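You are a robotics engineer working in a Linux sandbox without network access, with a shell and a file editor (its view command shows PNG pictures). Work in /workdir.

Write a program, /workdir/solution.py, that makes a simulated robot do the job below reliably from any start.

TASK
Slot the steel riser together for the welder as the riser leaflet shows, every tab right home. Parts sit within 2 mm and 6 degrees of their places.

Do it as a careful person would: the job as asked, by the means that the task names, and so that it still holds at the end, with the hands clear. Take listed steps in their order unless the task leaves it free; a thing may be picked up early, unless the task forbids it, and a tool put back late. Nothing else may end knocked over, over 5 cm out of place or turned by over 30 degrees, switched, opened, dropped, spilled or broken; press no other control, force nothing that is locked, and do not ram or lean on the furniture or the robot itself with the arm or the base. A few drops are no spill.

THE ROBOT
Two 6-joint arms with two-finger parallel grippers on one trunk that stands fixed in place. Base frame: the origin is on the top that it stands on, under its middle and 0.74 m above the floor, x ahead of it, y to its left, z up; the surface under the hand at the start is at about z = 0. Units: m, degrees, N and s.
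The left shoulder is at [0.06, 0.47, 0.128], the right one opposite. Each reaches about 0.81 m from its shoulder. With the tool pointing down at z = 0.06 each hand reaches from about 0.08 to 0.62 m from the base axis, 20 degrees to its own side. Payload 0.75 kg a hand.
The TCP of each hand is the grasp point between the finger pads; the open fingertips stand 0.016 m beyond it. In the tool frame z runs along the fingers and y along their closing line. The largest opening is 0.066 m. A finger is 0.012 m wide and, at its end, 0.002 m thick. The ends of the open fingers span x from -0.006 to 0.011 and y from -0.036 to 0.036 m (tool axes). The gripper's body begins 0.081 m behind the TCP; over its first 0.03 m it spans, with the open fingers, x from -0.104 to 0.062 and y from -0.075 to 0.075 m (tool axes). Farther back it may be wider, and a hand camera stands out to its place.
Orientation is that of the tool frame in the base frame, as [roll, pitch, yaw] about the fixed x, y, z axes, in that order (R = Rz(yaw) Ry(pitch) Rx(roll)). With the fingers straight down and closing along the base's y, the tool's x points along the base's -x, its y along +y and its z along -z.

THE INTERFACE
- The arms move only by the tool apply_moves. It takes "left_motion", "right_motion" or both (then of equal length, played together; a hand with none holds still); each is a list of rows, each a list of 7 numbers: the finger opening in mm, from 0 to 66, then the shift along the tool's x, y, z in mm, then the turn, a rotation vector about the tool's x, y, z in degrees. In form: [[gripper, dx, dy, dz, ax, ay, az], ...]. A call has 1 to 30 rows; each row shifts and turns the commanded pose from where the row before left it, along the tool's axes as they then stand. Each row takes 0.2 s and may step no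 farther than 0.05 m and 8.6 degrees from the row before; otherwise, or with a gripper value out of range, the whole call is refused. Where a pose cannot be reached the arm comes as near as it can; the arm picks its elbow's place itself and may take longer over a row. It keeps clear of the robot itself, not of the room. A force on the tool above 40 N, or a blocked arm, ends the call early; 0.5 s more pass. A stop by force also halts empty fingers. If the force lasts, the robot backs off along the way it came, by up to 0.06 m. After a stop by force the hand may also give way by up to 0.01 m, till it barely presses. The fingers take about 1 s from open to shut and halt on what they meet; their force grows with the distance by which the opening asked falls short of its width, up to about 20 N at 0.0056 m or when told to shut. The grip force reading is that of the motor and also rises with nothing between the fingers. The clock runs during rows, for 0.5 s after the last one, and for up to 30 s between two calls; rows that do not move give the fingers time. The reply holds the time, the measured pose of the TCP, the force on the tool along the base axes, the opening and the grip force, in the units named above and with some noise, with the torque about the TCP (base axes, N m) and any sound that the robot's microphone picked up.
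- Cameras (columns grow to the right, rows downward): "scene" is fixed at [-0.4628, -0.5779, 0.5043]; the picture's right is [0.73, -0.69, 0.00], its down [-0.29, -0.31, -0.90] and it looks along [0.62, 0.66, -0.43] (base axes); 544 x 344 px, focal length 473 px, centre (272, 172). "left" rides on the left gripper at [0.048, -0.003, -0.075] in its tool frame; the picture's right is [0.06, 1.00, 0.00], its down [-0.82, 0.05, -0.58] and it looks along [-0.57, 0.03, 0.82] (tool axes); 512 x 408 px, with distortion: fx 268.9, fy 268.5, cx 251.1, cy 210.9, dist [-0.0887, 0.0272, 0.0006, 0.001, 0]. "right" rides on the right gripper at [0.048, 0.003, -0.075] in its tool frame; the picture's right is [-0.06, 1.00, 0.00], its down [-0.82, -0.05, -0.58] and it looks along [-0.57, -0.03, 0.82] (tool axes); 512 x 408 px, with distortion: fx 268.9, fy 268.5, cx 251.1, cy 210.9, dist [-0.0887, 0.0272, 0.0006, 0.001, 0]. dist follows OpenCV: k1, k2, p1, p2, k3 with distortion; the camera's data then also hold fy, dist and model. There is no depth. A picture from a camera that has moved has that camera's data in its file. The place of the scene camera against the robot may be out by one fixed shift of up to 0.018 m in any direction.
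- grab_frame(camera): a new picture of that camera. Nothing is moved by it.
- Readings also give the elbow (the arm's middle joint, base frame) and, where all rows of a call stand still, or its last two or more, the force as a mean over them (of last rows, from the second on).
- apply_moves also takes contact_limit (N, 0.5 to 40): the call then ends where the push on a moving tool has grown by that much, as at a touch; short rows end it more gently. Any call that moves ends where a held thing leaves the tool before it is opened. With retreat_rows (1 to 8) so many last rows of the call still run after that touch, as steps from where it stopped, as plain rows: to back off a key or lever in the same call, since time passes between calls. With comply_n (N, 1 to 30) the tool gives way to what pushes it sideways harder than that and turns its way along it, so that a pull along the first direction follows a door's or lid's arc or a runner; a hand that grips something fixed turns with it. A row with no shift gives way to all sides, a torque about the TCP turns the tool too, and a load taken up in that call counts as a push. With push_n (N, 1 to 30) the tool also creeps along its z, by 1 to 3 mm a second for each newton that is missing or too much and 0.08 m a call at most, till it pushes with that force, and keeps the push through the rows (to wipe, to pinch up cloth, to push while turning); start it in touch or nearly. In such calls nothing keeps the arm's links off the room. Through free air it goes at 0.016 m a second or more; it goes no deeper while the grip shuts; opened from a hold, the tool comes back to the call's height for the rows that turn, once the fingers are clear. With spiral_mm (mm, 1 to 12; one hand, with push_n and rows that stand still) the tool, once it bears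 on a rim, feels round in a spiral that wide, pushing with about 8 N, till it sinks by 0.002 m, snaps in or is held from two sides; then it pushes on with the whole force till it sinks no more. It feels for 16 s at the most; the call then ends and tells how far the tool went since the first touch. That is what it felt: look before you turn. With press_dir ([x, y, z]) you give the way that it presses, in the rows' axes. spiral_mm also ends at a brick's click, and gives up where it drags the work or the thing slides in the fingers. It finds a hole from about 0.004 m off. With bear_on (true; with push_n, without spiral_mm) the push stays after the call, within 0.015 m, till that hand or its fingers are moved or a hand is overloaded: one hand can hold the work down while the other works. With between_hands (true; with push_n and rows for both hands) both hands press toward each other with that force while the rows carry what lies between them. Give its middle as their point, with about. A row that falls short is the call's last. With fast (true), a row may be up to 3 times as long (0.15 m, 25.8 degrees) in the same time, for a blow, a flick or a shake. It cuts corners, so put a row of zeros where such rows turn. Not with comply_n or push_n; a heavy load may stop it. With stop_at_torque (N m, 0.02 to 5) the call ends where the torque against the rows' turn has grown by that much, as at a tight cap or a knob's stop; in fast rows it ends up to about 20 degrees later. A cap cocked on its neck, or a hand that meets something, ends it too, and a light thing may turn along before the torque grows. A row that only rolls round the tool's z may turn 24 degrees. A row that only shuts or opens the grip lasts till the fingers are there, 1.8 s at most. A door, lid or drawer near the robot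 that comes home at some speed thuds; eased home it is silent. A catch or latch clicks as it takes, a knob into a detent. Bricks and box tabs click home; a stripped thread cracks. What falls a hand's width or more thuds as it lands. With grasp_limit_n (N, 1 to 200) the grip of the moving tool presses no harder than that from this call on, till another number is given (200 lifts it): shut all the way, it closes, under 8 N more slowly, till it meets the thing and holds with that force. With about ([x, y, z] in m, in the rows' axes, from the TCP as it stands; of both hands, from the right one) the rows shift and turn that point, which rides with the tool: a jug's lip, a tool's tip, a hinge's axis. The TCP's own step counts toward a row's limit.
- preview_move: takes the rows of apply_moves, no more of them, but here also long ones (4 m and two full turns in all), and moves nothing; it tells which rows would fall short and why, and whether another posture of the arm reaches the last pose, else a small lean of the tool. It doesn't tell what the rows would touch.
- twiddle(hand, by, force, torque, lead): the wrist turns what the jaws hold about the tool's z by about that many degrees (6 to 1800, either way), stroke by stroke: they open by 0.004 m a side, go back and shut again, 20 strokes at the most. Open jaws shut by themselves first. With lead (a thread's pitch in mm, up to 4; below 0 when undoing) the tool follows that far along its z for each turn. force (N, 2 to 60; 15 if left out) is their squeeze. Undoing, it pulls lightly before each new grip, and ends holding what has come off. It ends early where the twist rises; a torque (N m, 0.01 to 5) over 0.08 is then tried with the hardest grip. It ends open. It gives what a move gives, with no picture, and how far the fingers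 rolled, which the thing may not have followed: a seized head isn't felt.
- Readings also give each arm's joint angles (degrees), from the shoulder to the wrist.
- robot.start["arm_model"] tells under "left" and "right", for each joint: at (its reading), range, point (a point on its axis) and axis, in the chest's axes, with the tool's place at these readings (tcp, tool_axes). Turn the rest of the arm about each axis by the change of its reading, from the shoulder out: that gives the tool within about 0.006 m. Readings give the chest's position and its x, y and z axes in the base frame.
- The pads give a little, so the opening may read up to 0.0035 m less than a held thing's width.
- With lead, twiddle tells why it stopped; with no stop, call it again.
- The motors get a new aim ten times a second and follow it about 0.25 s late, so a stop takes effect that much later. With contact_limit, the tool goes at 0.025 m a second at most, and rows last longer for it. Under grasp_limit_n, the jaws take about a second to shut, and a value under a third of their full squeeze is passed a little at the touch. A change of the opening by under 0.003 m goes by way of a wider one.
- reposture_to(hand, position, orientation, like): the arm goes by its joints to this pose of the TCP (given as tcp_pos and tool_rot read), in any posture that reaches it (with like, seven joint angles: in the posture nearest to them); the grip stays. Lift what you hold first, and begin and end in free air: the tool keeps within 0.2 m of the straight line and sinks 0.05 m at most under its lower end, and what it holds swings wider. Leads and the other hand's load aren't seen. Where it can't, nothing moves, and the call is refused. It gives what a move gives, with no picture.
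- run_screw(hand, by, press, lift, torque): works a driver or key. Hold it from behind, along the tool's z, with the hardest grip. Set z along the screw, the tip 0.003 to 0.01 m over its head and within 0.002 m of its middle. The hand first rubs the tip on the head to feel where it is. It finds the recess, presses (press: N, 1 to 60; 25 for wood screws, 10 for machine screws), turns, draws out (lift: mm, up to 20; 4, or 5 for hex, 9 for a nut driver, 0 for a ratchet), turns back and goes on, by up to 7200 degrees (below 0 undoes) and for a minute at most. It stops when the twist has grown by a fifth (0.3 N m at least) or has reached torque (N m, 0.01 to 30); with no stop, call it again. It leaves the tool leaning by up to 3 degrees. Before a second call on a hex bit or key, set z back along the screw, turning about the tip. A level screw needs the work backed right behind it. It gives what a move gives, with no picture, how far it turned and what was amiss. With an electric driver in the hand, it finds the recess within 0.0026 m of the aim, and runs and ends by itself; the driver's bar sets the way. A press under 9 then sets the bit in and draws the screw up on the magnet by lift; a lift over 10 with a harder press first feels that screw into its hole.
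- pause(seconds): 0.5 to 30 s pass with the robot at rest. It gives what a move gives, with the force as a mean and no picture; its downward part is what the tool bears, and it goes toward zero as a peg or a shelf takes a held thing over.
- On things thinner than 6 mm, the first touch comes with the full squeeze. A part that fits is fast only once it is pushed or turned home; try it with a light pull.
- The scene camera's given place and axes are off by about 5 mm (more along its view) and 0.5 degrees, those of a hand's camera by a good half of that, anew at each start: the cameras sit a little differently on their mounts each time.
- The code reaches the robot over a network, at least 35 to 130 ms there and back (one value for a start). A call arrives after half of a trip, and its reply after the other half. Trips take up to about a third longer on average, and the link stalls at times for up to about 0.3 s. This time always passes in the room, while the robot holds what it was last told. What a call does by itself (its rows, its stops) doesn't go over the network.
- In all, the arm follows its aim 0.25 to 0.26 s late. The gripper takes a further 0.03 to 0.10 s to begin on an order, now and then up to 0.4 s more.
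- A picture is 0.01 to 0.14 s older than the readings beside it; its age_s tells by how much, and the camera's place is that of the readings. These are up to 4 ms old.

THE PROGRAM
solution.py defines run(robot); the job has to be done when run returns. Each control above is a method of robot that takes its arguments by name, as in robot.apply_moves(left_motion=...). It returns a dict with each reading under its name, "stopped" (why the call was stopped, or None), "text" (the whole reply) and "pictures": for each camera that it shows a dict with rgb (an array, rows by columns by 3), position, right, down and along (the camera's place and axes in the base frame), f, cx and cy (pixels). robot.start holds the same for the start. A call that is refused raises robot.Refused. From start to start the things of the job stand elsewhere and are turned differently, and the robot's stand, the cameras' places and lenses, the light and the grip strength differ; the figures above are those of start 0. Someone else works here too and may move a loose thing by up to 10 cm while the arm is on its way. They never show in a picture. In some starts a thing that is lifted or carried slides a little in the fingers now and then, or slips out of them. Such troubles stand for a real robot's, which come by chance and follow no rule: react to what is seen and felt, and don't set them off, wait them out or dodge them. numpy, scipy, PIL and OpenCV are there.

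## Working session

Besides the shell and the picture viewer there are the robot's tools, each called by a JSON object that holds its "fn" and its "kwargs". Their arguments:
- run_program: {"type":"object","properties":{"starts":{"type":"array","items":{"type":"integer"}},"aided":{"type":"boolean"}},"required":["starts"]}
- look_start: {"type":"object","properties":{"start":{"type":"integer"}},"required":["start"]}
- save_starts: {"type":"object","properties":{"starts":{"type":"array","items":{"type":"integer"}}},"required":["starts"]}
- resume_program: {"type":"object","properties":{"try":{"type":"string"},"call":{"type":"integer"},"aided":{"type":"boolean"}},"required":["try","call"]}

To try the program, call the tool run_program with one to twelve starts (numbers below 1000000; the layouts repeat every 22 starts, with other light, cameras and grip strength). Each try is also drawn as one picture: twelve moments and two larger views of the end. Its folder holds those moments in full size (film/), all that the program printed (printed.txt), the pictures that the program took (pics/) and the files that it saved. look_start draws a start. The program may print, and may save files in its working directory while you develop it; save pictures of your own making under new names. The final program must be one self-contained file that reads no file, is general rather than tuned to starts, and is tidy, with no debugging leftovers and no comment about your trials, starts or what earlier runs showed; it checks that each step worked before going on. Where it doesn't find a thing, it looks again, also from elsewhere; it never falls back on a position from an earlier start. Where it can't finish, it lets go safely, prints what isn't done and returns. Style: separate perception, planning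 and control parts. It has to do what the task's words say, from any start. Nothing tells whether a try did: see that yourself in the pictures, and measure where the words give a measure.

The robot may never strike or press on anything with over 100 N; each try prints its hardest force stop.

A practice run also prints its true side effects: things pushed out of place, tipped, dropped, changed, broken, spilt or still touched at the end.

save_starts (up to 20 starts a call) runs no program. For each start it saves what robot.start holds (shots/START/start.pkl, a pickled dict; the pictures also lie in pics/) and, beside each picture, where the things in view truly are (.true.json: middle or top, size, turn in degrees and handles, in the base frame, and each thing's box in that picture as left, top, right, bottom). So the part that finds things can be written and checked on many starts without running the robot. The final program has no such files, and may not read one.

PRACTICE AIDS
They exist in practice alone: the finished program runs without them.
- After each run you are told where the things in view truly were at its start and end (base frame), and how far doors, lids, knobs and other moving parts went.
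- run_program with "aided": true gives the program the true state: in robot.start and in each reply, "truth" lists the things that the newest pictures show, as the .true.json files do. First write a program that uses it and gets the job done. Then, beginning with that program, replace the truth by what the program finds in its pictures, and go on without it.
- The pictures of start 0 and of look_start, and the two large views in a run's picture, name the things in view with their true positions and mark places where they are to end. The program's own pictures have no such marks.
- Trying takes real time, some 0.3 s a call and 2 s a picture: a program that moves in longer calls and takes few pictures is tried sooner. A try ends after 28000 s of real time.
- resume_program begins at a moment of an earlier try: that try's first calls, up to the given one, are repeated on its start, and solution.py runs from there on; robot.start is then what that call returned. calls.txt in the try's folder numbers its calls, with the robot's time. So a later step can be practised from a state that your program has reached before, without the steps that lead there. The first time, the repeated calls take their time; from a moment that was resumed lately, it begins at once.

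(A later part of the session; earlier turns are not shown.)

```bash
cd /workdir; cut -c1-330 runs/013_start4/ex.txt | grep -v "^  File\|^    [a-z]*\.\|\^\^" | head -150
```

```text
SURVEY [59s #46] [(' plate', [130.0, 46.0, 12.0]), ('eaflet', [291.0, 16.0, 3.0]), ('e rack', [156.0, 269.0, 0.0]), ('h rack', [99.0, -177.0, 0.0]), (' plate', [142.0, 336.0, 16.0]), (' plate', [152.0, 291.0, 16.0]), ('ss web', [161.0, 246.0, 16.0]), ('ss web', [170.0, 201.0, 16.0]), ('gusset', [101.0, -115.0, 16.0]), ('gusset',
PICK [59s #46] short bush right [  -4.1 -296.7   11.4] seat [-74.   0.   0.] price 8
  look 0 [90s #48] 0.83/116,0.83/116 cam 0.1 moved (0.5 0.2 -0.0 | -0.4 0.0 0.1) cpu 0.1
    creep -0.2,-1.3,-0.5/0.5 0.1,0.1,0.8/0.2 0.1,0.4,1.2/0.4 -0.2,0.5,0.5/0.2 0.7,0.3,1.1/0.2
  look 1 [95s #54] 0.86/119,0.86/119 cam 0.2 moved (0.2 0.2 -0.1 | -0.1 0.2 -1.8) cpu 0.1
    creep 0.0,1.0,0.8/0.4 -0.8,0.1,0.1/0.4 -0.6,-0.3,1.3/0.4 0.2,-0.5,0.2/0.5 -0.0,0.0,-0.1/0.3
  take [100s #60] width 25.1 (0.0 0.0 -0.1 | 0.0 0.3 0.0)
    creep 0.8,-2.5,-2.3/0.6 0.0,0.0,-0.2/0.3 0.2,-0.7,-0.7/0.3 -0.5,0.3,-0.4/0.2
PLACE [108s #66]
  look 2 [112s #69] 0.73/208,0.69/110 cam 0.7 0.84/299,0.80/84 cam 0.7 slip (-0.5 0.1 0.5 | 0.1 0.0 -0.0) seat (1.0 0.5 26.1 | 0.8 0.1 0.6) cpu 0.5
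    creep 0.3,-0.1,-0.6/0.2
  look 3 [113s #72] 0.74/197,0.74/105 cam 0.2 0.84/298,0.85/78 cam 0.1 slip (0.0 0.0 -0.1 | -0.0 0.1 -0.0) seat (-0.2 -0.3 20.6 | -0.0 -0.1 0.0) cpu 0.3
    creep 0.1,0.2,-0.5/0.1 0.2,0.4,0.7/0.2 0.2,-0.3,-0.4/0.2
  look 4 [116s #77] 0.73/190,0.73/104 cam 0.3 0.85/292,0.80/78 cam 0.2 slip (0.0 0.0 -0.1 | -0.1 0.1 -0.0) seat (-0.5 0.0 12.8 | -0.1 0.3 0.1) cpu 0.3
    creep -0.2,0.3,-0.5/0.1 0.8,-0.5,1.0/0.3
    press [9.6] -0.9,0.4,-4.2f1 -0.8,0.8,-8.8f1 -0.9,0.7,-9.3f9 -1.1,1.6,-10.2f12 -1.0,1.7,-10.6f12
  look 5 [123s #87] 0.74/184,0.71/104 cam 0.2 0.84/279,0.89/56 cam 0.1 slip (0.7 0.0 -1.6 | -0.1 0.1 -0.0) seat (0.4 0.3 0.2 | 0.1 -0.1 -0.1) cpu 0.5
    creep -0.7,-1.3,-6.0/0.5 -0.7,-1.8,-4.1/0.4 -0.6,-0.4,-1.3/0.4
  look 6 [128s #94] 0.80/268,0.84/117 cam 0.5 0.84/282,0.86/71 cam 0.2 seat (0.4 0.0 0.3 | -0.2 -0.2 -0.1) cpu 0.3
HOME [128s #94] short bush [0.4 0.3 0.2]
PICK [128s #94] short bush left [ 19.8 216.2  11. ] seat [74.  0.  0.] price 8
  look 7 [132s #96] 0.85/116,0.85/116 cam 0.2 moved (0.2 -0.3 -0.1 | -0.2 0.1 2.9) cpu 0.1
    creep 0.7,-0.7,4.5/0.4 -0.5,-0.2,1.2/0.3 1.3,0.1,1.1/0.3 0.2,0.4,1.9/0.5 -0.9,0.7,-1.2/0.2
  look 8 [136s #102] 0.82/120,0.82/120 cam 0.2 moved (0.1 0.1 -0.1 | 0.1 -0.0 0.3) cpu 0.1
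    creep -0.2,-0.6,2.1/0.2 0.7,-0.1,-0.0/0.3 -0.2,-0.0,0.9/0.3 0.5,0.3,-0.9/0.3 0.4,0.6,-0.9/0.1 -0.0,-0.9,1.1/0.1 -0.1,-1.3,0.3/0.3 -0.3,1.8,-1.5/0.3
  take [145s #111] width 25.1 (-1.8 0.0 -1.5 | 0.0 -0.3 0.0)
    creep -0.0,0.9,-0.8/0.1 -0.4,0.5,-0.6/0.2 -0.4,-1.0,-1.1/0.4
PLACE [151s #116]
  look 9 [153s #119] 0.78/192,0.69/102 cam 0.3 0.83/267,0.83/78 cam 0.7 slip (-0.1 0.3 0.2 | -0.0 0.0 -0.0) seat (-0.4 -1.7 26.4 | -0.1 -0.1 0.3) cpu 0.5
    creep 1.1,-0.5,1.9/0.5
  look 10 [154s #122] 0.79/190,0.69/102 cam 0.2 0.83/267,0.82/79 cam 0.1 slip (-0.1 0.0 0.2 | 0.0 0.1 -0.0) seat (0.8 0.6 22.6 | -0.2 0.2 -0.3) cpu 0.4
    creep 0.0,-1.7,-0.2/0.1 0.1,0.5,-0.5/0.1 -0.2,0.2,0.9/0.1 -0.4,0.0,1.5/0.1
  look 11 [158s #128] 0.78/179,0.71/102 cam 0.0 0.84/261,0.82/78 cam 0.2 slip (0.1 0.0 -0.2 | -0.1 0.0 -0.0) seat (-0.2 -0.2 14.6 | 0.0 0.0 -0.0) cpu 0.5
    creep 0.2,-0.3,0.6/0.4 0.0,0.5,-0.4/0.3 0.9,0.4,0.6/0.5
    press [9.1] -0.7,-0.6,-4.2f-1 -0.7,-0.6,-8.7f-1 -0.6,-0.8,-9.1f9 -0.6,-0.8,-9.6f16
  look 12 [165s #138] 0.78/169,0.70/101 cam 0.2 0.82/245,0.67/57 cam 0.3 slip (0.2 -0.0 -0.9 | -0.0 0.2 -0.0) seat (0.3 -0.2 0.2 | -0.0 -0.2 0.4) cpu 0.4
    creep 4.1,2.6,-5.0/0.6 0.5,0.6,-1.2/0.3 -0.5,-0.8,-1.2/0.1
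  look 13 [170s #145] 0.81/246,0.85/117 cam 0.6 0.83/249,0.76/72 cam 0.1 seat (0.3 0.0 0.2 | 0.3 -0.4 0.4) cpu 0.3
HOME [170s #145] short bush [0.3 0.2 0.5]
PICK [170s #145] gusset right [ 101.2 -160.9   16.4] seat [  0. -36.   0.] price 5
  look 14 [175s #147] 0.85/258,0.70/54 cam 0.2 moved (0.6 -0.0 0.0 | -0.1 0.4 0.3) cpu 0.2
    creep 1.4,2.4,5.0/0.5 0.2,0.6,1.7/0.2 0.3,-1.2,0.8/0.2
  look 15 [178s #151] 0.83/222,0.64/59 cam 0.3 moved (-0.3 -0.0 0.1 | 0.1 0.2 0.2) cpu 0.2
    creep 0.3,1.1,0.4/0.1 -0.8,-0.1,1.8/0.0 0.2,-0.5,0.2/0.1 -0.2,-0.1,-0.2/0.5 -0.1,-0.0,0.6/0.3 -0.3,0.1,1.0/0.3 0.4,-0.3,-0.4/0.5 -0.1,-0.4,-0.8/0.3 -0.2,-0.6,-0.7/0.4 -0.2,-0.4,-0.5/0.3
  take [188s #162] width 5.1 (-0.2 0.0 -0.5 | 0.0 -0.3 0.0)
    creep 0.6,-0.1,-0.7/0.3 -0.9,-0.4,-1.3/0.3 -0.1,-0.4,-1.2/0.3 -0.0,-0.0,-0.5/0.3
PLACE [195s #168]
  look 16 [198s #171] 0.72/187,0.57/50 cam 0.9 0.81/311,0.83/89 cam 1.3 slip (-0.2 0.1 0.5 | -0.2 0.5 -0.1) seat (0.7 3.4 29.1 | 0.6 0.2 0.2) cpu 0.6
    creep 0.5,0.6,-0.6/0.2 -0.8,-0.1,-0.3/0.4
  look 17 [201s #175] 0.71/162,0.65/51 cam 0.2 0.82/308,0.84/79 cam 0.2 slip (0.2 0.0 -0.5 | -0.0 -0.2 0.1) seat (-1.2 -0.3 21.6 | -0.2 -0.2 -0.4) cpu 0.5
    creep -0.4,-1.8,-4.7/0.2 -0.4,-0.5,2.1/0.3 -0.1,0.9,2.0/0.3 -0.1,0.0,-0.7/0.3
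  look 18 [204s #181] 0.66/142,0.74/51 cam 0.0 0.82/302,0.80/74 cam 0.1 slip (0.0 0.0 -0.0 | 0.1 0.1 -0.2) seat (0.0 -0.1 12.8 | -0.1 -0.1 0.2) cpu 0.5
    creep -0.8,-0.7,-1.0/0.6 -0.1,0.4,0.5/0.3
    press [9.5] 0.1,0.1,-1.7f2 0.0,0.3,-6.1f2 0.2,0.3,-8.8f6 0.3,0.5,-8.9f7
  look 19 [211s #190] 0.68/118,0.72/44 cam 0.4 0.81/299,0.73/54 cam 0.3 slip (-0.8 -0.0 -0.3 | 0.4 2.0 0.2) seat (-0.2 0.5 0.7 | -0.3 1.9 -0.1) cpu 0.4
    creep -0.2,-0.9,-3.1/0.4 -0.0,-0.8,-6.1/0.4 -0.0,-0.1,-2.3/0.1 -0.1,-0.4,-0.7/0.1
  look 20 [216s #198] 0.73/189,0.81/57 cam 0.5 0.81/297,0.88/87 cam 0.3 seat (0.3 0.2 0.6 | -0.3 -0.2 -0.3) cpu 0.3
HOME [216s #198] gusset [0.3 0.6 0.4]
PICK [216s #198] gusset right [ 101.  -115.1   16.6] seat [ 0. 36.  0.] price 7
  look 21 [222s #200] 0.81/320,0.71/70 cam 0.2 moved (-0.4 -0.4 0.0 | -0.3 -0.1 -0.5) cpu 0.1
    creep 0.0,-0.3,3.0/0.7 -0.2,0.3,1.2/0.2 0.2,0.5,1.3/0.1 0.4,-0.4,0.8/0.0
  look 22 [226s #205] 0.81/266,0.70/73 cam 0.2 moved (-0.1 0.3 0.1 | 0.4 -0.0 0.6) cpu 0.1
    creep -0.1,0.3,0.3/0.1 0.2,0.4,0.7/0.2 -0.1,0.1,0.8/0.1 0.2,0.4,1.1/0.2 0.9,0.2,0.4/0.2 0.1,0.8,0.8/0.2 -0.4,-0.9,-1.1/0.3 -0.6,-0.4,0.0/0.1
  take [234s #214] width 5.1 (0.6 0.0 0.0 | 0.0 0.0 0.0)
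    creep -0.2,-1.3,-3.3/0.2 -0.1,-0.3,-0.9/0.4 0.2,-0.4,-0.4/0.3
PLACE [238s #219]
  look 23 [244s #222] 0.71/208,0.75/56 cam 1.1 0.86/234,0.89/87 cam 1.2 slip (-0.6 0.1 -0.1 | 0.1 -0.1 0.2) seat (-0.4 1.2 26.7 | 0.3 0.1 0.2) cpu 0.4
    creep 0.4,1.0,1.3/0.3
  look 24 [245s #225] 0.71/194,0.76/51 cam 0.1 0.86/230,0.83/80 cam 0.0 slip (-0.1 -0.0 0.0 | -0.1 0.1 0.1) seat (-0.4 -0.8 22.6 | 0.2 0.1 -0.3) cpu 0.4
    creep -1.2,1.3,-0.7/0.5 -0.9,1.0,1.2/0.4 0.8,-0.7,0.9/0.4 1.0,0.0,0.1/0.4
  look 25 [249s #231] 0.67/190,0.78/57 cam 0.3 0.86/221,0.80/78 cam 0.1 slip (-0.1 -0.0 -0.0 | 0.1 0.1 0.2) seat (-1.2 0.3 13.3 | 0.3 0.2 -0.4) cpu 0.4
    creep -0.5,-0.7,-2.3/0.3 -0.2,-0.7,-1.0/0.3 0.2,0.2,0.2/0.1
    press [9.2] -0.2,0.0,-0.1f2 -0.3,0.5,-6.0f0 -0.3,0.7,-8.1f3 -0.4,1.0,-8.9f11
  look 26 [256s #241] 0.61/188,0.86/52 cam 0.3 0.86/212,0.91/56 cam 0.3 slip (0.0 0.0 -0.1 | 0.2 -0.1 -0.1) seat (-0.0 0.0 0.8 | 0.4 0.3 0.4) cpu 0.4
    creep 0.2,1.3,-0.8/0.0 0.2,0.5,-5.0/0.1 0.2,-2.3,-3.2/0.7 0.2,-0.5,-1.2/0.3
  look 27 [262s #249] 0.70/281,0.91/71 cam 0.1 0.86/217,0.89/94 cam 0.2 seat (-0.1 0.1 0.5 | 0.0 0.1 0.5) cpu 0.3
HOME [262s #249] gusset [0.1 0.5 0.5]
PICK [262s #249] cheek plate left [142.3 336.5  16.3] seat [ 0. 17.  0.] price 11
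  look 28 [267s #251] 0.83/219,0.85/181 cam 0.6 moved (0.3 0.6 0.2 | -0.1 -0.1 0.1) cpu 0.2
    creep -0.4,0.3,1.2/0.3 1.0,-0.3,1.4/0.5 -0.3,-0.9,-0.2/0.3 -0.6,-0.3,1.6/0.4 0.0,0.1,-2.2/0.5 0.6,0.4,-0.1/0.4
  look 29 [272s #258] 0.80/150,0.81/156 cam 0.4 moved (-0.0 0.2 -0.0 | 0.1 -0.1 -0.0) cpu 0.2
    creep 0.3,-0.3,1.5/0.3 -0.0,-0.3,0.6/0.0 0.3,-0.1,1.4/0.1 -0.4,0.4,1.0/0.3 0.3,-0.4,0.7/0.2 0.1,-0.0,-0.4/0.6
  take [278s #265] width 5.7 (0.1 0.0 -0.4 | 0.0 0.3 0.0)
    creep -0.5,0.9,-2.5/0.1 -0.2,0.8,-0.8/0.2 0.1,0.4,-1.0/0.3 -0.9,0.4,-0.8/0.5
PLACE [287s #271]
  look 30 [292s #274] 0.80/266,0.82/142 cam 0.2 0.76/211,0.76/266 cam 0.2 slip (-0.0 0.3 -0.4 | 0.5 -0.0 0.3) seat (-2.2 3.4 63.3 | -0.5 0.6 -0.2) cpu 0.6
    creep 0.5,-0.3,1.0/0.1 1.0,-0.2,0.3/0.2 0.5,0.5,0.4/0.4 0.3,0.3,0.9/0.2 0.1,-0.5,0.4/0.2 0.2,-0.6,1.3/0.1
  look 31 [297s #282] 0.75/241,0.82/142 cam 0.1 0.74/199,0.80/266 cam 0.1 slip (0.0 -0.0 0.1 | -0.0 -0.1 0.0) seat (0.8 4.2 22.8 | 0.0 -0.2 -0.1) cpu 0.7
    creep 0.9,-0.1,0.0/0.2 -0.5,0.6,-0.3/0.2 0.1,-0.2,-1.0/0.1 0.3,-0.5,0.6/0.1
  look 32 [301s #288] 0.76/196,0.81/142 cam 0.2 0.72/185,0.79/261 cam 0.2 slip (0.0 -0.0 -0.1 | 0.1 0.0 0.0) seat (0.4 0.1 14.3 | -0.1 0.2 0.0) cpu 0.5
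    creep -0.2,0.5,-0.9/0.0 -0.3,0.0,0.9/0.1 -0.3,-0.2,0.9/0.2
    press [9.9] 0.1,-0.2,-3.8f-2 0.0,-0.1,-8.2f-2 0.2,-0.1,-9.4f7 0.2,-0.3,-9.4f13
  look 33 [308s #298] 0.74/173,0.77/144 cam 0.2 0.69/177,0.77/215 cam 0.2 slip (0.0 0.0 -0.3 | 0.0 0.6 0.0) seat (0.2 -0.1 0.5 | -0.1 0.2 0.1) cpu 0.5
    creep -0.1,0.6,-4.1/0.4 -0.1,-0.0,-0.9/0.2 -0.1,0.6,-0.9/0.1
  look 34 [313s #305] 0.78/249,0.84/184 cam 0.4 0.71/177,0.79/248 cam 0.3 seat (0.2 -0.3 0.4 | -0.2 0.2 0.2) cpu 0.3
HOME [313s #305] cheek plate [0.4 0.4 0.3]
PICK [313s #305] cheek plate left [151.4 292.6  16.2] seat [  0. -17.   0.] price 11
  look 35 [317s #307] 0.86/267,0.80/165 cam 0.4 moved (0.0 -0.2 0.2 | -0.5 -0.0 0.3) cpu 0.2
    creep -0.5,0.8,0.0/0.4 0.7,0.6,1.7/0.1 0.1,0.1,2.0/0.2 -0.9,0.3,0.4/0.1
  look 36 [321s #312] 0.85/217,0.78/159 cam 0.4 moved (-0.2 0.2 0.0 | -0.2 0.0 -0.1) cpu 0.1
    creep 0.6,-0.5,1.4/0.1 0.1,-0.3,-0.2/0.3 0.4,0.1,1.1/0.2 -0.2,-0.1,-0.2/0.3 -0.0,0.0,1.4/0.3 0.6,0.0,-1.8/0.4 -0.2,-0.0,1.3/0.2 -0.4,0.2,1.1/0.2 0.0,0.4,-1.5/0.3 -0.3,-0.1,-0.7/0.2
  take [330s #323] width 5.7 (-0.3 0.0 -0.7 | 0.0 -0.2 0.0)
    creep -0.5,-0.1,-2.0/0.3 -0.1,0.5,-0.2/0.2 -0.0,0.4,-0.4/0.2 0.2,0.3,-0.9/0.4
PLACE [339s #329]
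  look 37 [343s #332] 0.78/182,0.74/142 cam 0.3 0.80/179,0.81/272 cam 0.3 slip (-0.3 0.2 0.3 | 0.4 -0.3 0.3) seat (1.2 -1.4 62.5 | -0.5 0.3 -0.2) cpu 0.5
    creep -0.6,0.3,0.2/0.2 -0.0,-0.4,1.3/0.2 0.1,-0.1,-0.6/0.2 -0.7,1.2,0.9/0.2 0.5,-0.4,2.1/0.3 -0.4,-1.5,1.0/0.0
  look 38 [349s #340] 0.69/155,0.78/142 cam 0.4 0.79/175,0.73/219 cam 0.2 slip (0.1 0.0 -0.1 | 0.1 0.2 0.0) seat (0.8 -4.6 22.2 | -0.2 0.1 0.1) cpu 0.6
    creep 0.4,0.5,-0.3/0.1 0.4,1.2,-0.9/0.2 -1.7,1.0,0.4/0.5 0.3,-1.0,1.2/0.3
  look 39 [353s #346] 0.68/132,0.80/142 cam 0.2 0.79/166,0.71/212 cam 0.0 slip (0.0 -0.0 -0.0 | -0.1 0.1 0.0) seat (1.2 0.3 14.9 | 0.0 -0.2 0.0) cpu 0.5
    creep 0.2,-0.3,-0.7/0.1 -0.1,0.5,-0.1/0.1 0.4,0.8,-0.1/0.1
    press [8.9] 0.1,-0.5,-2.3f1 0.1,-0.2,-6.6f2 -0.1,-0.8,-8.6f8 -0.1,-0.8,-8.6f15
  look 40 [361s #356] 0.68/111,0.78/141 cam 0.3 0.80/156,0.71/163 cam 0.3 slip (-0.0 0.0 -0.1 | 0.0 0.8 0.0) seat (-0.3 0.4 0.5 | -0.0 0.3 -0.0) cpu 0.5
    creep -0.1,-0.3,-3.8/0.1 -0.0,0.4,-1.8/0.5 -0.1,0.7,-0.4/0.4 -0.1,-0.4,0.2/0.4
  look 41 [367s #364] 0.74/187,0.86/163 cam 0.2 0.80/156,0.74/197 cam 0.2 seat (0.5 0.1 0.2 | -0.2 -0.2 -0.1) cpu 0.5
HOME [367s #364] cheek plate [0.5 0.2 0.3]
PICK [367s #364] cross web left [169.4 202.8  16.2] seat [30.  0.  0.] price 12
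  look 42 [372s #366] 0.86/336,0.75/132 cam 0.5 moved (-0.1 -1.0 -0.0 | -0.1 -0.2 0.1) cpu 0.2
    creep -0.5,0.6,2.1/0.4 -0.4,0.1,0.2/0.3 0.1,-0.5,0.8/0.2 1.0,-0.0,0.5/0.3 -0.2,-0.7,1.6/0.2
  look 43 [376s #372] 0.84/250,0.83/138 cam 0.3 moved (0.1 -0.2 0.1 | -0.3 0.1 0.2) cpu 0.2
    creep 0.4,0.8,0.5/0.1 0.5,0.7,0.5/0.2 -0.4,0.2,0.6/0.1 -0.2,-0.2,1.8/0.0 0.4,-0.6,0.7/0.1 0.1,-0.2,-2.1/0.3 0.7,0.6,-2.7/0.4 -0.6,-0.0,-0.7/0.2 -0.5,0.8,-0.5/0.3
  take [385s #382] width 5.7 (-0.3 0.0 -0.5 | 0.0 -0.0 0.0)
    creep -0.2,0.2,-1.9/0.2 0.0,0.3,-0.5/0.2 -0.3,-0.2,-0.9/0.2
PLACE [391s #387]
  look 44 [394s #390] 0.89/144,0.83/119 cam 0.6 0.79/141,0.72/280 cam 0.5 slip (0.2 0.2 0.8 | 0.5 -0.1 0.2) seat (0.2 -1.1 93.2 | 0.1 0.1 0.0) cpu 1.0
    creep 0.3,-1.1,2.3/0.3 0.2,0.1,2.1/0.3 0.2,0.7,1.6/0.2
  look 45 [397s #395] 0.88/131,0.82/119 cam 0.3 0.78/139,0.74/273 cam 0.2 slip (-0.0 -0.0 0.2 | -0.1 -0.0 -0.0) seat (0.3 0.4 72.8 | -0.1 -0.1 -0.0) cpu 0.9
    creep -0.6,-0.1,0.0/0.1 0.6,0.4,0.3/0.2 0.5,-0.4,-0.8/0.3 -0.6,-0.2,-0.2/0.4
  look 46 [401s #401] 0.86/132,0.84/119 cam 0.1 0.78/139,0.70/270 cam 0.2 slip (0.0 0.0 -0.2 | -0.1 0.0 -0.0) seat (-0.3 0.2 62.9 | 0.4 -0.2 0.1) cpu 0.6
    creep 0.1,0.3,-1.7/0.1 0.1,-0.0,-0.2/0.2 0.4,-0.5,0.9/0.5
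    press [59.4] 0.0,0.9,-1.4f3 0.3,1.1,-3.6f3 0.3,0.8,-6.3f4 0.5,0.5,-8.3f6
  look 47 [409s #411] 0.86/116,0.85/119 cam 0.1 0.79/137,0.72/234 cam 0.1 slip (-0.1 0.0 0.1 | -0.1 -0.0 -0.0) seat (0.9 -0.5 50.7 | -0.5 -0.0 -0.2) cpu 0.7
    creep -0.9,1.8,-4.9/0.6 -0.9,-0.2,-1.6/0.2 -0.0,-0.8,-0.9/0.2
  look 48 [412s #416] 0.89/129,0.82/118 cam 0.3 0.78/138,0.72/273 cam 0.1 slip (0.0 0.0 -0.1 | 0.1 0.0 -0.0) seat (0.3 -1.0 70.4 | -0.0 -0.0 -0.2) cpu 0.9
    creep 1.7,-0.0,1.2/0.3 1.2,0.3,1.4/0.4 0.5,0.1,2.7/0.3
  look 49 [416s #421] 0.86/126,0.84/117 cam 0.3 0.78/137,0.70/272 cam 0.1 slip (0.1 -0.0 0.0 | -0.0 0.1 0.0) seat (-0.0 -0.2 65.6 | -0.3 0.1 0.2) cpu 1.0
    creep -1.2,0.2,1.0/0.2 -0.4,-0.7,-0.7/0.1 0.4,-0.2,0.4/0.2 -0.1,-0.4,-0.4/0.3
    press [58.1] 0.0,1.1,-4.2f2 0.1,0.8,-7.5f1 0.1,0.4,-10.5f1 -0.0,0.2,-15.6f1 -0.1,0.6,-19.1f1 -0.1,1.1,-23.7f1 0.2,0.2,-27.0f2 0.2,0.7,-31.6f2 0.3,0.8,-35.5f1 0.2,1.0,-39.4f1 0.3,0.2,-43.4f1 0.4,0.6,-47.6f2 0.4,0.3,-52.2f1 0.2,0.6,-56.1f2 0.4,0.2,-57.4f7 0.4,-0.2,-57.4f16
  look 50 [434s #444] 0.82/90,0.93/120 cam 0.4 0.78/136,0.66/145 cam 0.2 slip (-0.0 -0.0 -0.1 | -0.8 -0.0 0.0) seat (0.4 -0.1 0.4 | 0.5 -0.2 -0.2) cpu 0.9
    creep -0.0,1.8,-3.9/0.6 0.3,-0.7,-0.3/0.2 0.5,-1.2,0.3/0.6 -0.2,0.9,-1.0/0.2
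  look 51 [440s #452] 0.85/127,0.93/134 cam 0.6 0.78/136,0.75/169 cam 0.2 seat (0.5 -0.0 0.4 | 0.1 -0.1 0.0) cpu 0.4
HOME [440s #452] cross web [0.5 0.4 0.1]
PICK [440s #452] cross web left [160.5 246.   16.4] seat [-30.   0.   0.] price 12
  look 52 [442s #454] 0.84/388,0.74/132 cam 0.2 moved (-0.2 0.4 0.0 | 0.0 -0.2 0.1) cpu 0.2
    creep -0.5,0.6,0.7/0.4 -0.3,0.5,0.7/0.1 0.7,-0.6,1.1/0.4 0.0,-0.1,1.3/0.4 -0.1,-0.1,0.1/0.2
  look 53 [446s #460] 0.86/305,0.64/136 cam 0.4 moved (-0.2 0.4 0.1 | 0.2 0.3 0.0) cpu 0.1
    creep 1.3,-0.4,1.1/0.3 0.5,-0.0,0.1/0.3 -0.1,0.8,0.3/0.2 0.3,0.0,0.3/0.1
  take [451s #465] width 5.5 (0.3 0.0 0.3 | 0.0 0.1 0.0)
    creep -0.3,0.4,-3.3/0.2 -0.6,0.4,-0.2/0.4 -0.5,-0.4,-0.5/0.2 0.5,-0.1,-0.3/0.3
PLACE [457s #471]
  look 54 [460s #474] 0.88/129,0.82/117 cam 0.8 0.79/157,0.75/270 cam 0.6 slip (-0.2 0.2 -1.0 | 0.2 -0.3 0.1) seat (-2.8 0.6 82.6 | 0.6 -0.3 -0.6) cpu 0.7
```

```bash
cd /workdir && ls && wc -l src/*.py exlib4.py && cat src/h_control.py
```

```text
cal.pkl
dry.py
ex3.py
ex4.py
ex5.py
ex6.py
ex_lib.py
exlib2.py
exlib3.py
exlib4.py
kin.py
m1.py
m10.py
m11.py
m12.py
m13.py
m14.py
m15.py
m16.py
m17.py
m18.py
m19.py
m2.py
m20.py
m21.py
m22.py
m23.py
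m24.py
m3.py
m4.py
m5.py
m6.py
m7.py
m8.py
m9.py
mont.py
pics
runs
shots
show2.py
showlog.py
solution.py
src
start0
tools.py
tools2.py
v
  109 src/a_geometry.py
  221 src/b_solids.py
  122 src/c_parts.py
  301 src/d_fitting.py
  136 src/e_kinematics.py
  256 src/f_bench.py
  219 src/g_planning.py
  201 src/h_control.py
  180 src/i_job.py
   84 exlib4.py
 1829 total
# ======================================================================================
# Control: the two arms.
# ======================================================================================


class Trouble(Exception):
    """A step did not work."""


class Link:
    """The robot and its newest readings."""

    def __init__(self, robot):
        self.robot, self.reading = robot, robot.start
        self.arms = [Arm(self, side) for side in ("left", "right")]

    def take(self, reply):
        self.reading = reply
        for arm in self.arms:
            arm.read()
        return reply


class Arm:
    """One arm. Poses given to it and by it are true ones; its model turns them into motor terms."""

    DEAD_BAND = np.array([0.1, 0.4, 0.22, 0.05, 0.08, 0.04]) * DEG
    FINE = np.array([0.02, 0.03, 0.03, 0.06, 0.06, 0.1]) * DEG

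    def __init__(self, link, side):
        self.link, self.side, self.sign = link, side, 1 if side == "left" else -1
        start = link.reading
        self.chain = Chain(start["arm_model"][side], np.array(start["chest position"]) * 1000)
        self.lens = View(start["pictures"][side])
        self.model = ArmModel(self.chain, inv(self.read_pose()) @ self.lens.pose)
        self.q = self.chain.at.copy()
        self.aim = self.q.copy()
        self.slack, self.stuck = np.zeros(6), np.zeros(6)
        self.opening = OPEN
        self.held, self.grip = None, None
        self.drift = np.eye(4)

    def value(self, name):
        return self.link.reading[f"{self.side}_{name}"]

    def read_pose(self):
        return pose(np.array(self.value("tcp_pos")) * 1000, Rotation.from_euler("xyz", self.value("tool_rot"), degrees=True).as_matrix())

    def read(self):
        """Joint angles from both the joint and the tool readings, which are rounded differently."""
        q = np.array(self.value("joint angles"))[self.chain.moving] * DEG
        tool, J = self.chain.jacobian(q)
        weight = 1 / spread(0.08, 0.04)
        rows = np.vstack([J * weight[:, None], np.eye(6) / (0.05 * DEG)])
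        self.q = q + np.linalg.lstsq(rows, np.append(to_twist(inv(tool) @ self.read_pose()) * weight, np.zeros(6)), rcond=None)[0]
        if self.held is not None:
            self.held.pose = self.tool @ self.grip

    @property
    def width(self):
        return self.value("width") * 1000

    @property
    def gape(self):
        return self.opening if self.held is None else self.held.kind.width

    @property
    def bias(self):
        """How far the middle of each joint's dead band lies from its reading."""
        return self.aim - self.q - self.slack

    @property
    def load(self):
        return 0.0 if self.held is None else self.held.kind.mass

    @property
    def tool(self):
        return self.drift @ self.model.tool(self.q, self.load)

    def layout(self, q):
        """The true tool pose, joint places and joint axes at some readings."""
        tool, points, axes = self.chain.layout(q + self.model.bend(q, self.load))
        return self.drift @ pose(self.model.errors[12:15]) @ tool, points, axes

    def joints_for(self, tool, seed=None):
        return self.model.reading_for(inv(self.drift) @ tool, seed, self.load)

    def rows_through(self, aims):
        rows, last = [], self.chain.forward(self.aim)
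        for command in map(self.chain.forward, aims):
            distance, angle = gap(last, command)
            count = int(max(distance / 49, angle / 8.4)) + 1
            for part in [blend(last, command, (k + 1) / count) for k in range(count)]:
                twist = to_twist(inv(last) @ part)
                rows.append([float(v) for v in (self.opening, *twist[:3], *(twist[3:] / DEG))])
                last = part
        return rows

    def send(self, aims):
        """Give the motors some aims (joint angles) in turn."""
        rows, before = self.rows_through(aims), self.q
        for first in range(0, len(rows), 30):
            reply = self.link.take(self.link.robot.apply_moves(**{f"{self.side}_motion": rows[first:first + 30]}))
            if reply["stopped"] or "out of reach" in reply["text"]:
                self.aim, self.slack = self.q.copy(), np.zeros(6)
                raise Trouble(f"the {self.side} arm was stopped ({reply['stopped'] or 'out of reach'})")
        moved, asked = self.q - before, aims[-1] - self.aim
        self.aim = aims[-1]
        self.slack = np.clip(self.slack + asked - moved, -self.DEAD_BAND, self.DEAD_BAND)
        sliding = (np.abs(moved) > 0.1 * DEG) & (moved * asked > 0)
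        self.slack[sliding] = (np.sign(moved) * self.DEAD_BAND)[sliding]

    def follow(self, joints):
        """Go along some joint readings, with each joint's aim leading it by its dead band."""
        aims, slack, bias = [], self.slack, np.clip(self.bias, -1.5 * DEG, 1.5 * DEG)
        for last, q in zip([self.q, *joints], joints):
            slack = np.where(np.abs(q - last) > 2 * self.FINE, np.sign(q - last) * self.DEAD_BAND, slack)
            aims.append(q + bias + slack)
        self.send(aims)
        self.slack, self.stuck = slack, np.zeros(6)

    def nudge(self, tool):
        """One small step toward a pose. A joint that stays stuck is led a little farther each time."""
        goal = self.joints_for(tool, self.q)
        if goal is None:
            raise Trouble(f"the {self.side} arm cannot reach far enough")
        error, before = goal - self.q, self.q
        way = np.sign(error) * (np.abs(error) > self.FINE)
        lead = way * self.DEAD_BAND * (1 + 0.3 * (self.stuck * way > 0))
        aim = self.aim + 0.9 * error + np.where(way != 0, lead - self.slack, 0)
        # The motors ignore an aim that is very near the last one, so go by way of one inside the shoulder's dead band.
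        detour = aim - np.eye(6)[1] * (1 if (aim - self.q - self.bias)[1] > 0 else -1) * 0.45 * DEG
        small = gap(self.chain.forward(aim), self.chain.forward(self.aim))[0] < 2
        self.send([detour, aim] if small else [aim])
        self.stuck = way * (np.abs(self.q - before) < np.maximum(0.25 * np.abs(error), 0.02 * DEG))

    def miss(self, tool):
        """How far (mm) the fingers and what they hold are from a pose at the worst."""
        distance, angle = gap(self.tool, tool)
        return distance + 50 * angle * DEG

    def creep(self, tool, step, tolerance=None):
        """Go straight to a pose in steps, correcting by the readings."""
        start = self.tool
        count = int(np.ceil(self.miss(tool) / step))
        for k in range(count):
            self.nudge(blend(start, tool, (k + 1) / count))
        for _ in range(5 if tolerance else 0):
            if self.miss(tool) > tolerance:
                self.nudge(tool)

    def press(self, depth, step=4.0, overreach=7.0):
        """Sink by some mm without steering, until the hand lags behind by the overreach."""
        start, q, sunk = self.tool, self.q, 0.0
        while sunk < depth + overreach:
            sunk = min(sunk + step, depth + overreach)
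            lower = self.joints_for(shift(0, 0, -sunk) @ start, q)
            if lower is None:
                raise Trouble(f"the {self.side} arm cannot reach far enough")
            self.send([self.aim + lower - q])
            q = lower
            if sunk - (start[2, 3] - self.tool[2, 3]) > overreach - 1:
                break

    def relax(self, bias):
        """Stop pressing, given the bias that the joints had in free air."""
        self.send([self.q + bias])
        self.slack = np.clip(self.aim - self.q - bias, -self.DEAD_BAND, self.DEAD_BAND)

    def set_fingers(self, opening):
        self.opening = opening
        self.send([self.aim] * 2)

    def take(self, part, grasp):
        """Shut the fingers on a part, which the pads then centre and square up."""
        tool = self.tool
        self.set_fingers(0.0)
        if not -4 < self.width - part.kind.width < 2:
            self.set_fingers(openings(part.kind)[0])
            raise Trouble(f"the fingers did not shut on the {part.name}")
        pads = pose(apply(inv(grasp), part.kind.grip))
        off = to_twist(inv(tool @ pads) @ part.pose @ grasp @ pads) * (1, 0, 1, 0, 1, 0)
        self.held, self.grip, part.base = part, pads @ from_twist(off) @ inv(grasp @ pads), None

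    def picture(self):
        """A view from the hand's camera, with the fingers of both hands screened off."""
        view = View(self.link.robot.grab_frame(camera=self.side)["pictures"][self.side])
        view.pose = self.tool @ self.model.seat
        for arm in self.link.arms:
            shape = (fingers if arm is self else whole_hand)(round(max(arm.width, 0)))
            view.screen_off(shape, arm.tool)
            view.blank(shape, arm.tool)
        return view

    def seen_from(self, view):
        """Take a fitted view from the hand's camera as the truth about the hand, and about what it holds."""
        self.drift = view.pose @ inv(self.model.camera(self.q, self.load)[0])
        if self.held is not None:
            self.grip = inv(self.tool) @ self.held.pose
```

```bash
cd /workdir && cat src/i_job.py && cat exlib4.py
```

```text
# ======================================================================================
# Control: the job.
# ======================================================================================

# Looks at the sole plate (yaw toward the middle, pitch, distance, degrees off the axis) that calibrate an arm.
CALIBRATION_LOOKS = ((90, 5, 200, 5), (90, -25, 220, 10), (30, 0, 210, 15), (150, 0, 210, 15))
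# Looks over each arm's half of the bench (x, distance from the middle, yaw toward the middle, pitch).
SURVEY_LOOKS = ((150, 250, 90, 5), (230, 160, 20, 0), (230, 310, 20, 0), (60, 290, 90, 5), (40, 160, 110, 0))


class NotThere(Trouble):
    """A thing is not where it was."""

    def __init__(self, body):
        super().__init__(f"the {body.name} is not where it was")
        self.body = body


class Job:
    def __init__(self, robot):
        self.link = Link(robot)
        self.arms = self.link.arms
        self.bench = Bench()
        self.planner = Planner(self.bench, self.arms)

    # Getting about

    def reach(self, arm, goal):
        """Go to a pose if there is a way."""
        arm.drift = np.eye(4)
        route = self.planner.route(arm, goal)
        if route is not None:
            arm.follow(route)
        return route is not None

    def park(self, arm):
        return self.reach(arm, hand_pose((170, arm.sign * 260, 230), -90 * arm.sign))

    def go(self, arm, goal):
        """Go to a pose, with the other arm making way if need be."""
        if not (self.reach(arm, goal) or self.park(self.planner.other(arm)) and self.reach(arm, goal)):
            raise Trouble(f"the {arm.side} hand has no way to its goal")

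    def slide(self, arm, goal):
        """Go straight to a pose nearby."""
        joints = self.planner.line(arm, arm.q, goal)
        if joints is None:
            raise Trouble(f"the {arm.side} arm cannot reach far enough")
        arm.follow(joints)

    # Finding things

    def survey(self):
        """Calibrate both arms on the sole plate, and find everything on the bench."""
        for arm in self.arms:
            self.slide(arm, shift(-60, 0, 20) @ arm.tool)
            self.park(arm)
        calibration, shots = None, []
        for arm in self.arms:
            self.go(arm, aimed(arm, np.array([140, arm.sign * 40, 0]), -90 * arm.sign, 10, 330, 5))
            view = arm.picture()
            if self.bench.sole is None and not self.bench.find_sole(view):
                raise Trouble("the sole plate was not found")
            calibration = calibration or Calibration([one.model for one in self.arms], self.bench.sole)
            self.calibrate(calibration, arm, view)
            shots.append((arm, arm.q, view))
            for yaw, pitch, distance, below in CALIBRATION_LOOKS:
                if self.reach(arm, aimed(arm, self.bench.sole.pose[:3, 3], -yaw * arm.sign, pitch, distance, below)):
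                    self.calibrate(calibration, arm, arm.picture())
            for x, y, yaw, pitch in SURVEY_LOOKS:
                if self.reach(arm, aimed(arm, np.array([x, y * arm.sign, 0]), -yaw * arm.sign, pitch, 290)):
                    shots.append((arm, arm.q, arm.picture()))
                    self.calibrate(calibration, arm, shots[-1][2])
            self.park(arm)
        for arm, q, view in shots:
            view.pose = arm.model.camera(q)[0]
        views = [view for _, _, view in shots]
        self.bench.find_rack("plate rack", views[1:] + views[:1])
        self.bench.find_rack("bush rack", views[::-1])
        self.bench.find_leaflet(views)
        self.bench.find_round_parts(views, self.bench.missing(), spots(3))

    def calibrate(self, calibration, arm, view):
        earlier = sum(record[0] is arm.model for record in calibration.records)
        fit = register(view, [self.bench.sole], [], (75, 24, 15, 9)[min(earlier, 3)])
        share, count = fit.agreement()
        if share > 0.45 and count > 100:
            calibration.add(arm.model, arm.q, 0.0, view.pose, fit.doubt(view))
            calibration.solve()

    def look(self, arms, base, loose=None):
        """Measure a rack, the work or a lone part, and the hands against it."""
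        views = [arm.picture() for arm in arms]
        pads = None
        if arms[0].held is not None:
            pads = pose(loose.kind.grip, arms[0].grip[:3, :3].T)
        fit = self.bench.examine(views, base, loose, pads)
        for arm, view in zip(arms, views):
            arm.seen_from(view)
        return fit

    # Moving parts

    def pick(self, plan):
        arm, part = plan.arm, plan.part
        part.pose = part.pose @ turn("z", plan.spin)
        arm.opening = OPEN if part.base is None else openings(part.kind)[0]
        self.go(arm, part.pose @ plan.grasp @ shift(0, 0, -Planner.LOOK_BACK))
        for back in (part.kind.height - part.kind.grip[2] + part.kind.depth + 8, 0):
            if self.look([arm], part.base or part).agreement(body=part)[0] < 0.3:
                raise NotThere(part.base or part)
            arm.opening = openings(part.kind)[0]
            arm.creep(part.pose @ plan.grasp @ shift(0, 0, -back), 12 if back else 6, 2 if back else 1)
        arm.take(part, plan.grasp)
        arm.creep(shift(0, 0, 15) @ arm.tool, 5)
        self.slide(arm, shift(0, 0, self.planner.hover_height(arm, arm.tool)) @ arm.tool)

    def over_seat(self, plan, height, inward=0.0):
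        """The tool pose that holds the part at some height over its seat."""
        at = self.bench.place_of(plan.part.kind, plan.seat)
        aside = inward * unit(self.bench.sole.pose[:3, 3] - at[:3, 3]) if inward else 0
        return pose(height * UP + aside) @ at @ turn("z", plan.turn) @ inv(plan.arm.grip)

    def insert(self, plan, eyes):
        """Bring the held part down into its seat; tells whether it went home."""
        arm, part, kind = plan.arm, plan.part, plan.part.kind
        arm.creep(self.over_seat(plan, kind.entry + 11, kind.inward), 8)
        self.look(eyes, self.bench.sole, part)
        arm.creep(self.over_seat(plan, kind.entry + 3), 2.8)
        self.look(eyes, self.bench.sole, part)
        arm.creep(self.over_seat(plan, kind.entry - 1.5), 2.3)
        bias = arm.bias
        arm.press(self.bench.off_seat(part, plan.seat)[1])
        arm.relax(bias)
        self.look(eyes, self.bench.sole, part)
        return self.bench.off_seat(part, plan.seat)[1] < 1.5

    def place(self, plan):
        arm, part, kind = plan.arm, plan.part, plan.part.kind
        eyes = [arm, self.planner.other(arm)]
        arm.drift = np.eye(4)
        self.go(arm, self.over_seat(plan, self.planner.hover_height(arm, self.over_seat(plan, 0, kind.inward)), kind.inward))
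        self.look(eyes, self.bench.sole, part)
        for _ in range(3):
            if self.insert(plan, eyes):
                break
        else:
            raise Trouble(f"the {part.name} does not go home")
        arm.held, part.base = None, self.bench.sole
        arm.set_fingers(openings(kind)[1])
        arm.creep(arm.tool @ shift(0, 0, -18), 6)
        self.slide(arm, arm.tool @ shift(0, 0, -30))
        self.look(eyes, self.bench.sole, part)
        aside, above, angle = self.bench.off_seat(part, plan.seat)
        if above > 1.3 or angle > 4:
            raise Trouble(f"the {part.name} is not home")
        part.seat = plan.seat

    def fit_one(self, kind):
        plan = self.planner.next_transfer(kind)
        if plan is None:
            raise Trouble(f"no {kind.name} can be brought to its seat")
        watcher = self.planner.other(plan.arm)
        self.pick(plan)
        watcher.opening = OPEN
        if not any(self.reach(watcher, post) for post in self.planner.posts(plan, 30)[:8]):
            raise Trouble("the other hand finds no place to watch from")
        self.place(plan)

    def run(self):
        self.survey()
        for kind in LEAFLET_ORDER:
            for _ in kind.seats:
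                self.fit_one(kind)
        for arm in self.arms:
            self.park(arm)


def run(robot):
    Job(robot).run()


import pickle,time,traceback,sys
np.set_printoptions(precision=1,suppress=True,linewidth=200)
LOG=[];MOVES=[];LOOKS=[];OUT=open('ex.txt','w');T0=time.time();CUR={}
def P(*a): print(*a,file=OUT,flush=True)
def tw(T):
    t=to_twist(T); return '('+' '.join(f'{v:.1f}' for v in t[:3])+' | '+' '.join(f'{v:.1f}' for v in t[3:]/DEG)+')'
def now(): return f"[{CUR['job'].link.reading['time']:.0f}s #{CUR.get('calls',0)}]"
class Spy:
    def __init__(s,robot): s.robot=robot; s.start=robot.start
    def __getattr__(s,name):
        f=getattr(s.robot,name)
        def call(**k):
            r=f(**k); CUR['calls']=CUR.get('calls',0)+1; CUR['reply']=r
            if r.get('stopped') or 'out of reach' in r.get('text',''): P('STOP',now(),name,r['text'][:260].replace('\n',' '))
            if 'sound' in r.get('text','').lower(): P('SOUND',now(),[l for l in r['text'].split('\n') if 'sound' in l.lower()])
            return r
        return call
def wrap_method(cls,name):
    def deco(f):
        old=getattr(cls,name); setattr(cls,name,lambda *a,**k:f(old,*a,**k))
    return deco
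@wrap_method(Arm,'picture')
def _(old,self):
    v=old(self); r=CUR['reply']; v.index=len(LOG)
    LOG.append(dict(tag=CUR.get('tag',''),side=self.side,pic=r['pictures'][self.side],pose=v.pose.copy(),tools={a.side:a.tool for a in self.link.arms},widths={a.side:a.width for a in self.link.arms},
       seat=self.model.seat,q={a.side:a.q for a in self.link.arms},truth=r.get('truth'),time=self.link.reading['time'],late=gap(View(r['pictures'][self.side]).pose,self.chain.forward(self.q)@self.model.mount)))
    return v
@wrap_method(Arm,'send')
def _(old,self,aims,**o):
    a0,q0=self.aim.copy(),self.q.copy()
    try: return old(self,aims,**o)
    finally: MOVES.append(dict(side=self.side,a0=a0,q0=q0,aims=np.array(aims),q=self.q.copy(),load=self.load,t=self.link.reading['time'],f=self.value('ft_force'),w=self.width,tag=CUR.get('tag',''),by=sys._getframe(2).f_code.co_name,goal=CUR.pop('goal',None),tool=self.tool,call=CUR.get('calls')))
@wrap_method(Arm,'nudge')
def _(old,self,tool,*a,**k):
    CUR['goal']=self.joints_for(tool,self.q); old(self,tool,*a,**k); e=self.tool[:3,3]-tool[:3,3]
    CUR.setdefault('trace',[]).append(f"{e[0]:.1f},{e[1]:.1f},{e[2]:.1f}/{gap(self.tool,tool)[1]:.1f}")
@wrap_method(Arm,'creep')
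def _(old,self,*a,**k):
    CUR['trace']=[]
    try: return old(self,*a,**k)
    finally: P('    creep',' '.join(CUR['trace']))
@wrap_method(Arm,'press')
def _(old,self,*a,**k):
    n=len(MOVES); s=self.tool; f0=np.array(self.value('ft_force'))
    try: return old(self,*a,**k)
    finally: P('    press',np.round(a,1),' '.join(f"{(m['tool']-s)[0,3]:.1f},{(m['tool']-s)[1,3]:.1f},{(m['tool']-s)[2,3]:.1f}f{m['f'][2]-f0[2]:.0f}" for m in MOVES[n:]))
@wrap_method(Arm,'take')
def _(old,self,part,grasp):
    try: old(self,part,grasp)
    finally: P('  take',now(),f'width {self.width:.1f}',self.held and tw(self.grip@grasp))
def state(b): return [(x.name,x.pose.copy(),getattr(getattr(x,'base',None),'name',None),getattr(x,'seat',None)) for x in b.bodies()]
@wrap_method(Bench,'examine')
def _(old,self,views,base,loose=None,pads=None,*a,**k):
    B=self.bodies(); rec=dict(views=[v.index for v in views],poses=[v.pose.copy() for v in views],state=state(self),base=B.index(base),loose=loose and B.index(loose),pads=pads,tag=CUR.get('tag',''))
    plan=CUR.get('plan'); part=loose or (plan and plan.part) or base; p0=part.pose.copy(); t=time.process_time()
    fit=old(self,views,base,loose,pads,*a,**k); rec['after']=state(self); rec['poses_after']=[v.pose.copy() for v in views]; LOOKS.append(rec)
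    s=' '.join('%.2f/%.0f,%.2f/%.0f cam %.1f'%(*fit.agreement(v,base),*fit.agreement(v,part),gap(v.pose,p)[0]) for v,p in zip(views,rec['poses']))
    if pads is not None: s+=' slip '+tw(inv(pads)@inv(inv(rec['poses'][0])@p0)@inv(views[0].pose)@part.pose@pads)
    s+=' seat '+tw(inv(self.sole.pose@plan.seat@turn('z',plan.turn))@part.pose) if loose is not None and plan else ' moved '+tw(inv(p0)@part.pose)
    P(f'  look {len(LOOKS)-1} {now()}',s,f'cpu {time.process_time()-t:.1f}'); return fit
@wrap_method(Job,'pick')
def _(old,self,plan):
    CUR['plan']=plan; CUR['tag']='pick '+plan.part.name; P('PICK',now(),plan.part.name,plan.arm.side,plan.part.pose[:3,3],'seat',plan.seat[:3,3],f'price {plan.price:.0f}')
    return old(self,plan)
@wrap_method(Job,'place')
def _(old,self,plan,*a,**k):
    CUR['plan']=plan; CUR['tag']='place '+plan.part.name; P('PLACE',now()); r=old(self,plan,*a,**k); P('HOME',now(),plan.part.name,np.array(self.bench.off_seat(plan.part,plan.seat))); return r
@wrap_method(Job,'survey')
def _(old,self):
    CUR['tag']='survey'; old(self); P('SURVEY',now(),[(b.name[-6:],b.pose[:3,3].round().tolist()) for b in self.bench.bodies()])
    CUR['errors']=[a.model.errors.copy() for a in self.arms]
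_init=Trouble.__init__
def _noisy(self,*a):
    _init(self,*a); P('TROUBLE',now(),*a)
Trouble.__init__=_noisy
def run(robot):
    CUR['job']=job=Job(Spy(robot))
    try: job.run()
    except Exception: P(traceback.format_exc()); print('CRASH',traceback.format_exc()[-300:])
    finally:
        P('END',now(),f'real {time.time()-T0:.0f}')
        pickle.dump(dict(pics=LOG,moves=MOVES,looks=LOOKS,start=dict(robot.start),errors=CUR.get('errors')),open('log.pkl','wb'))
```

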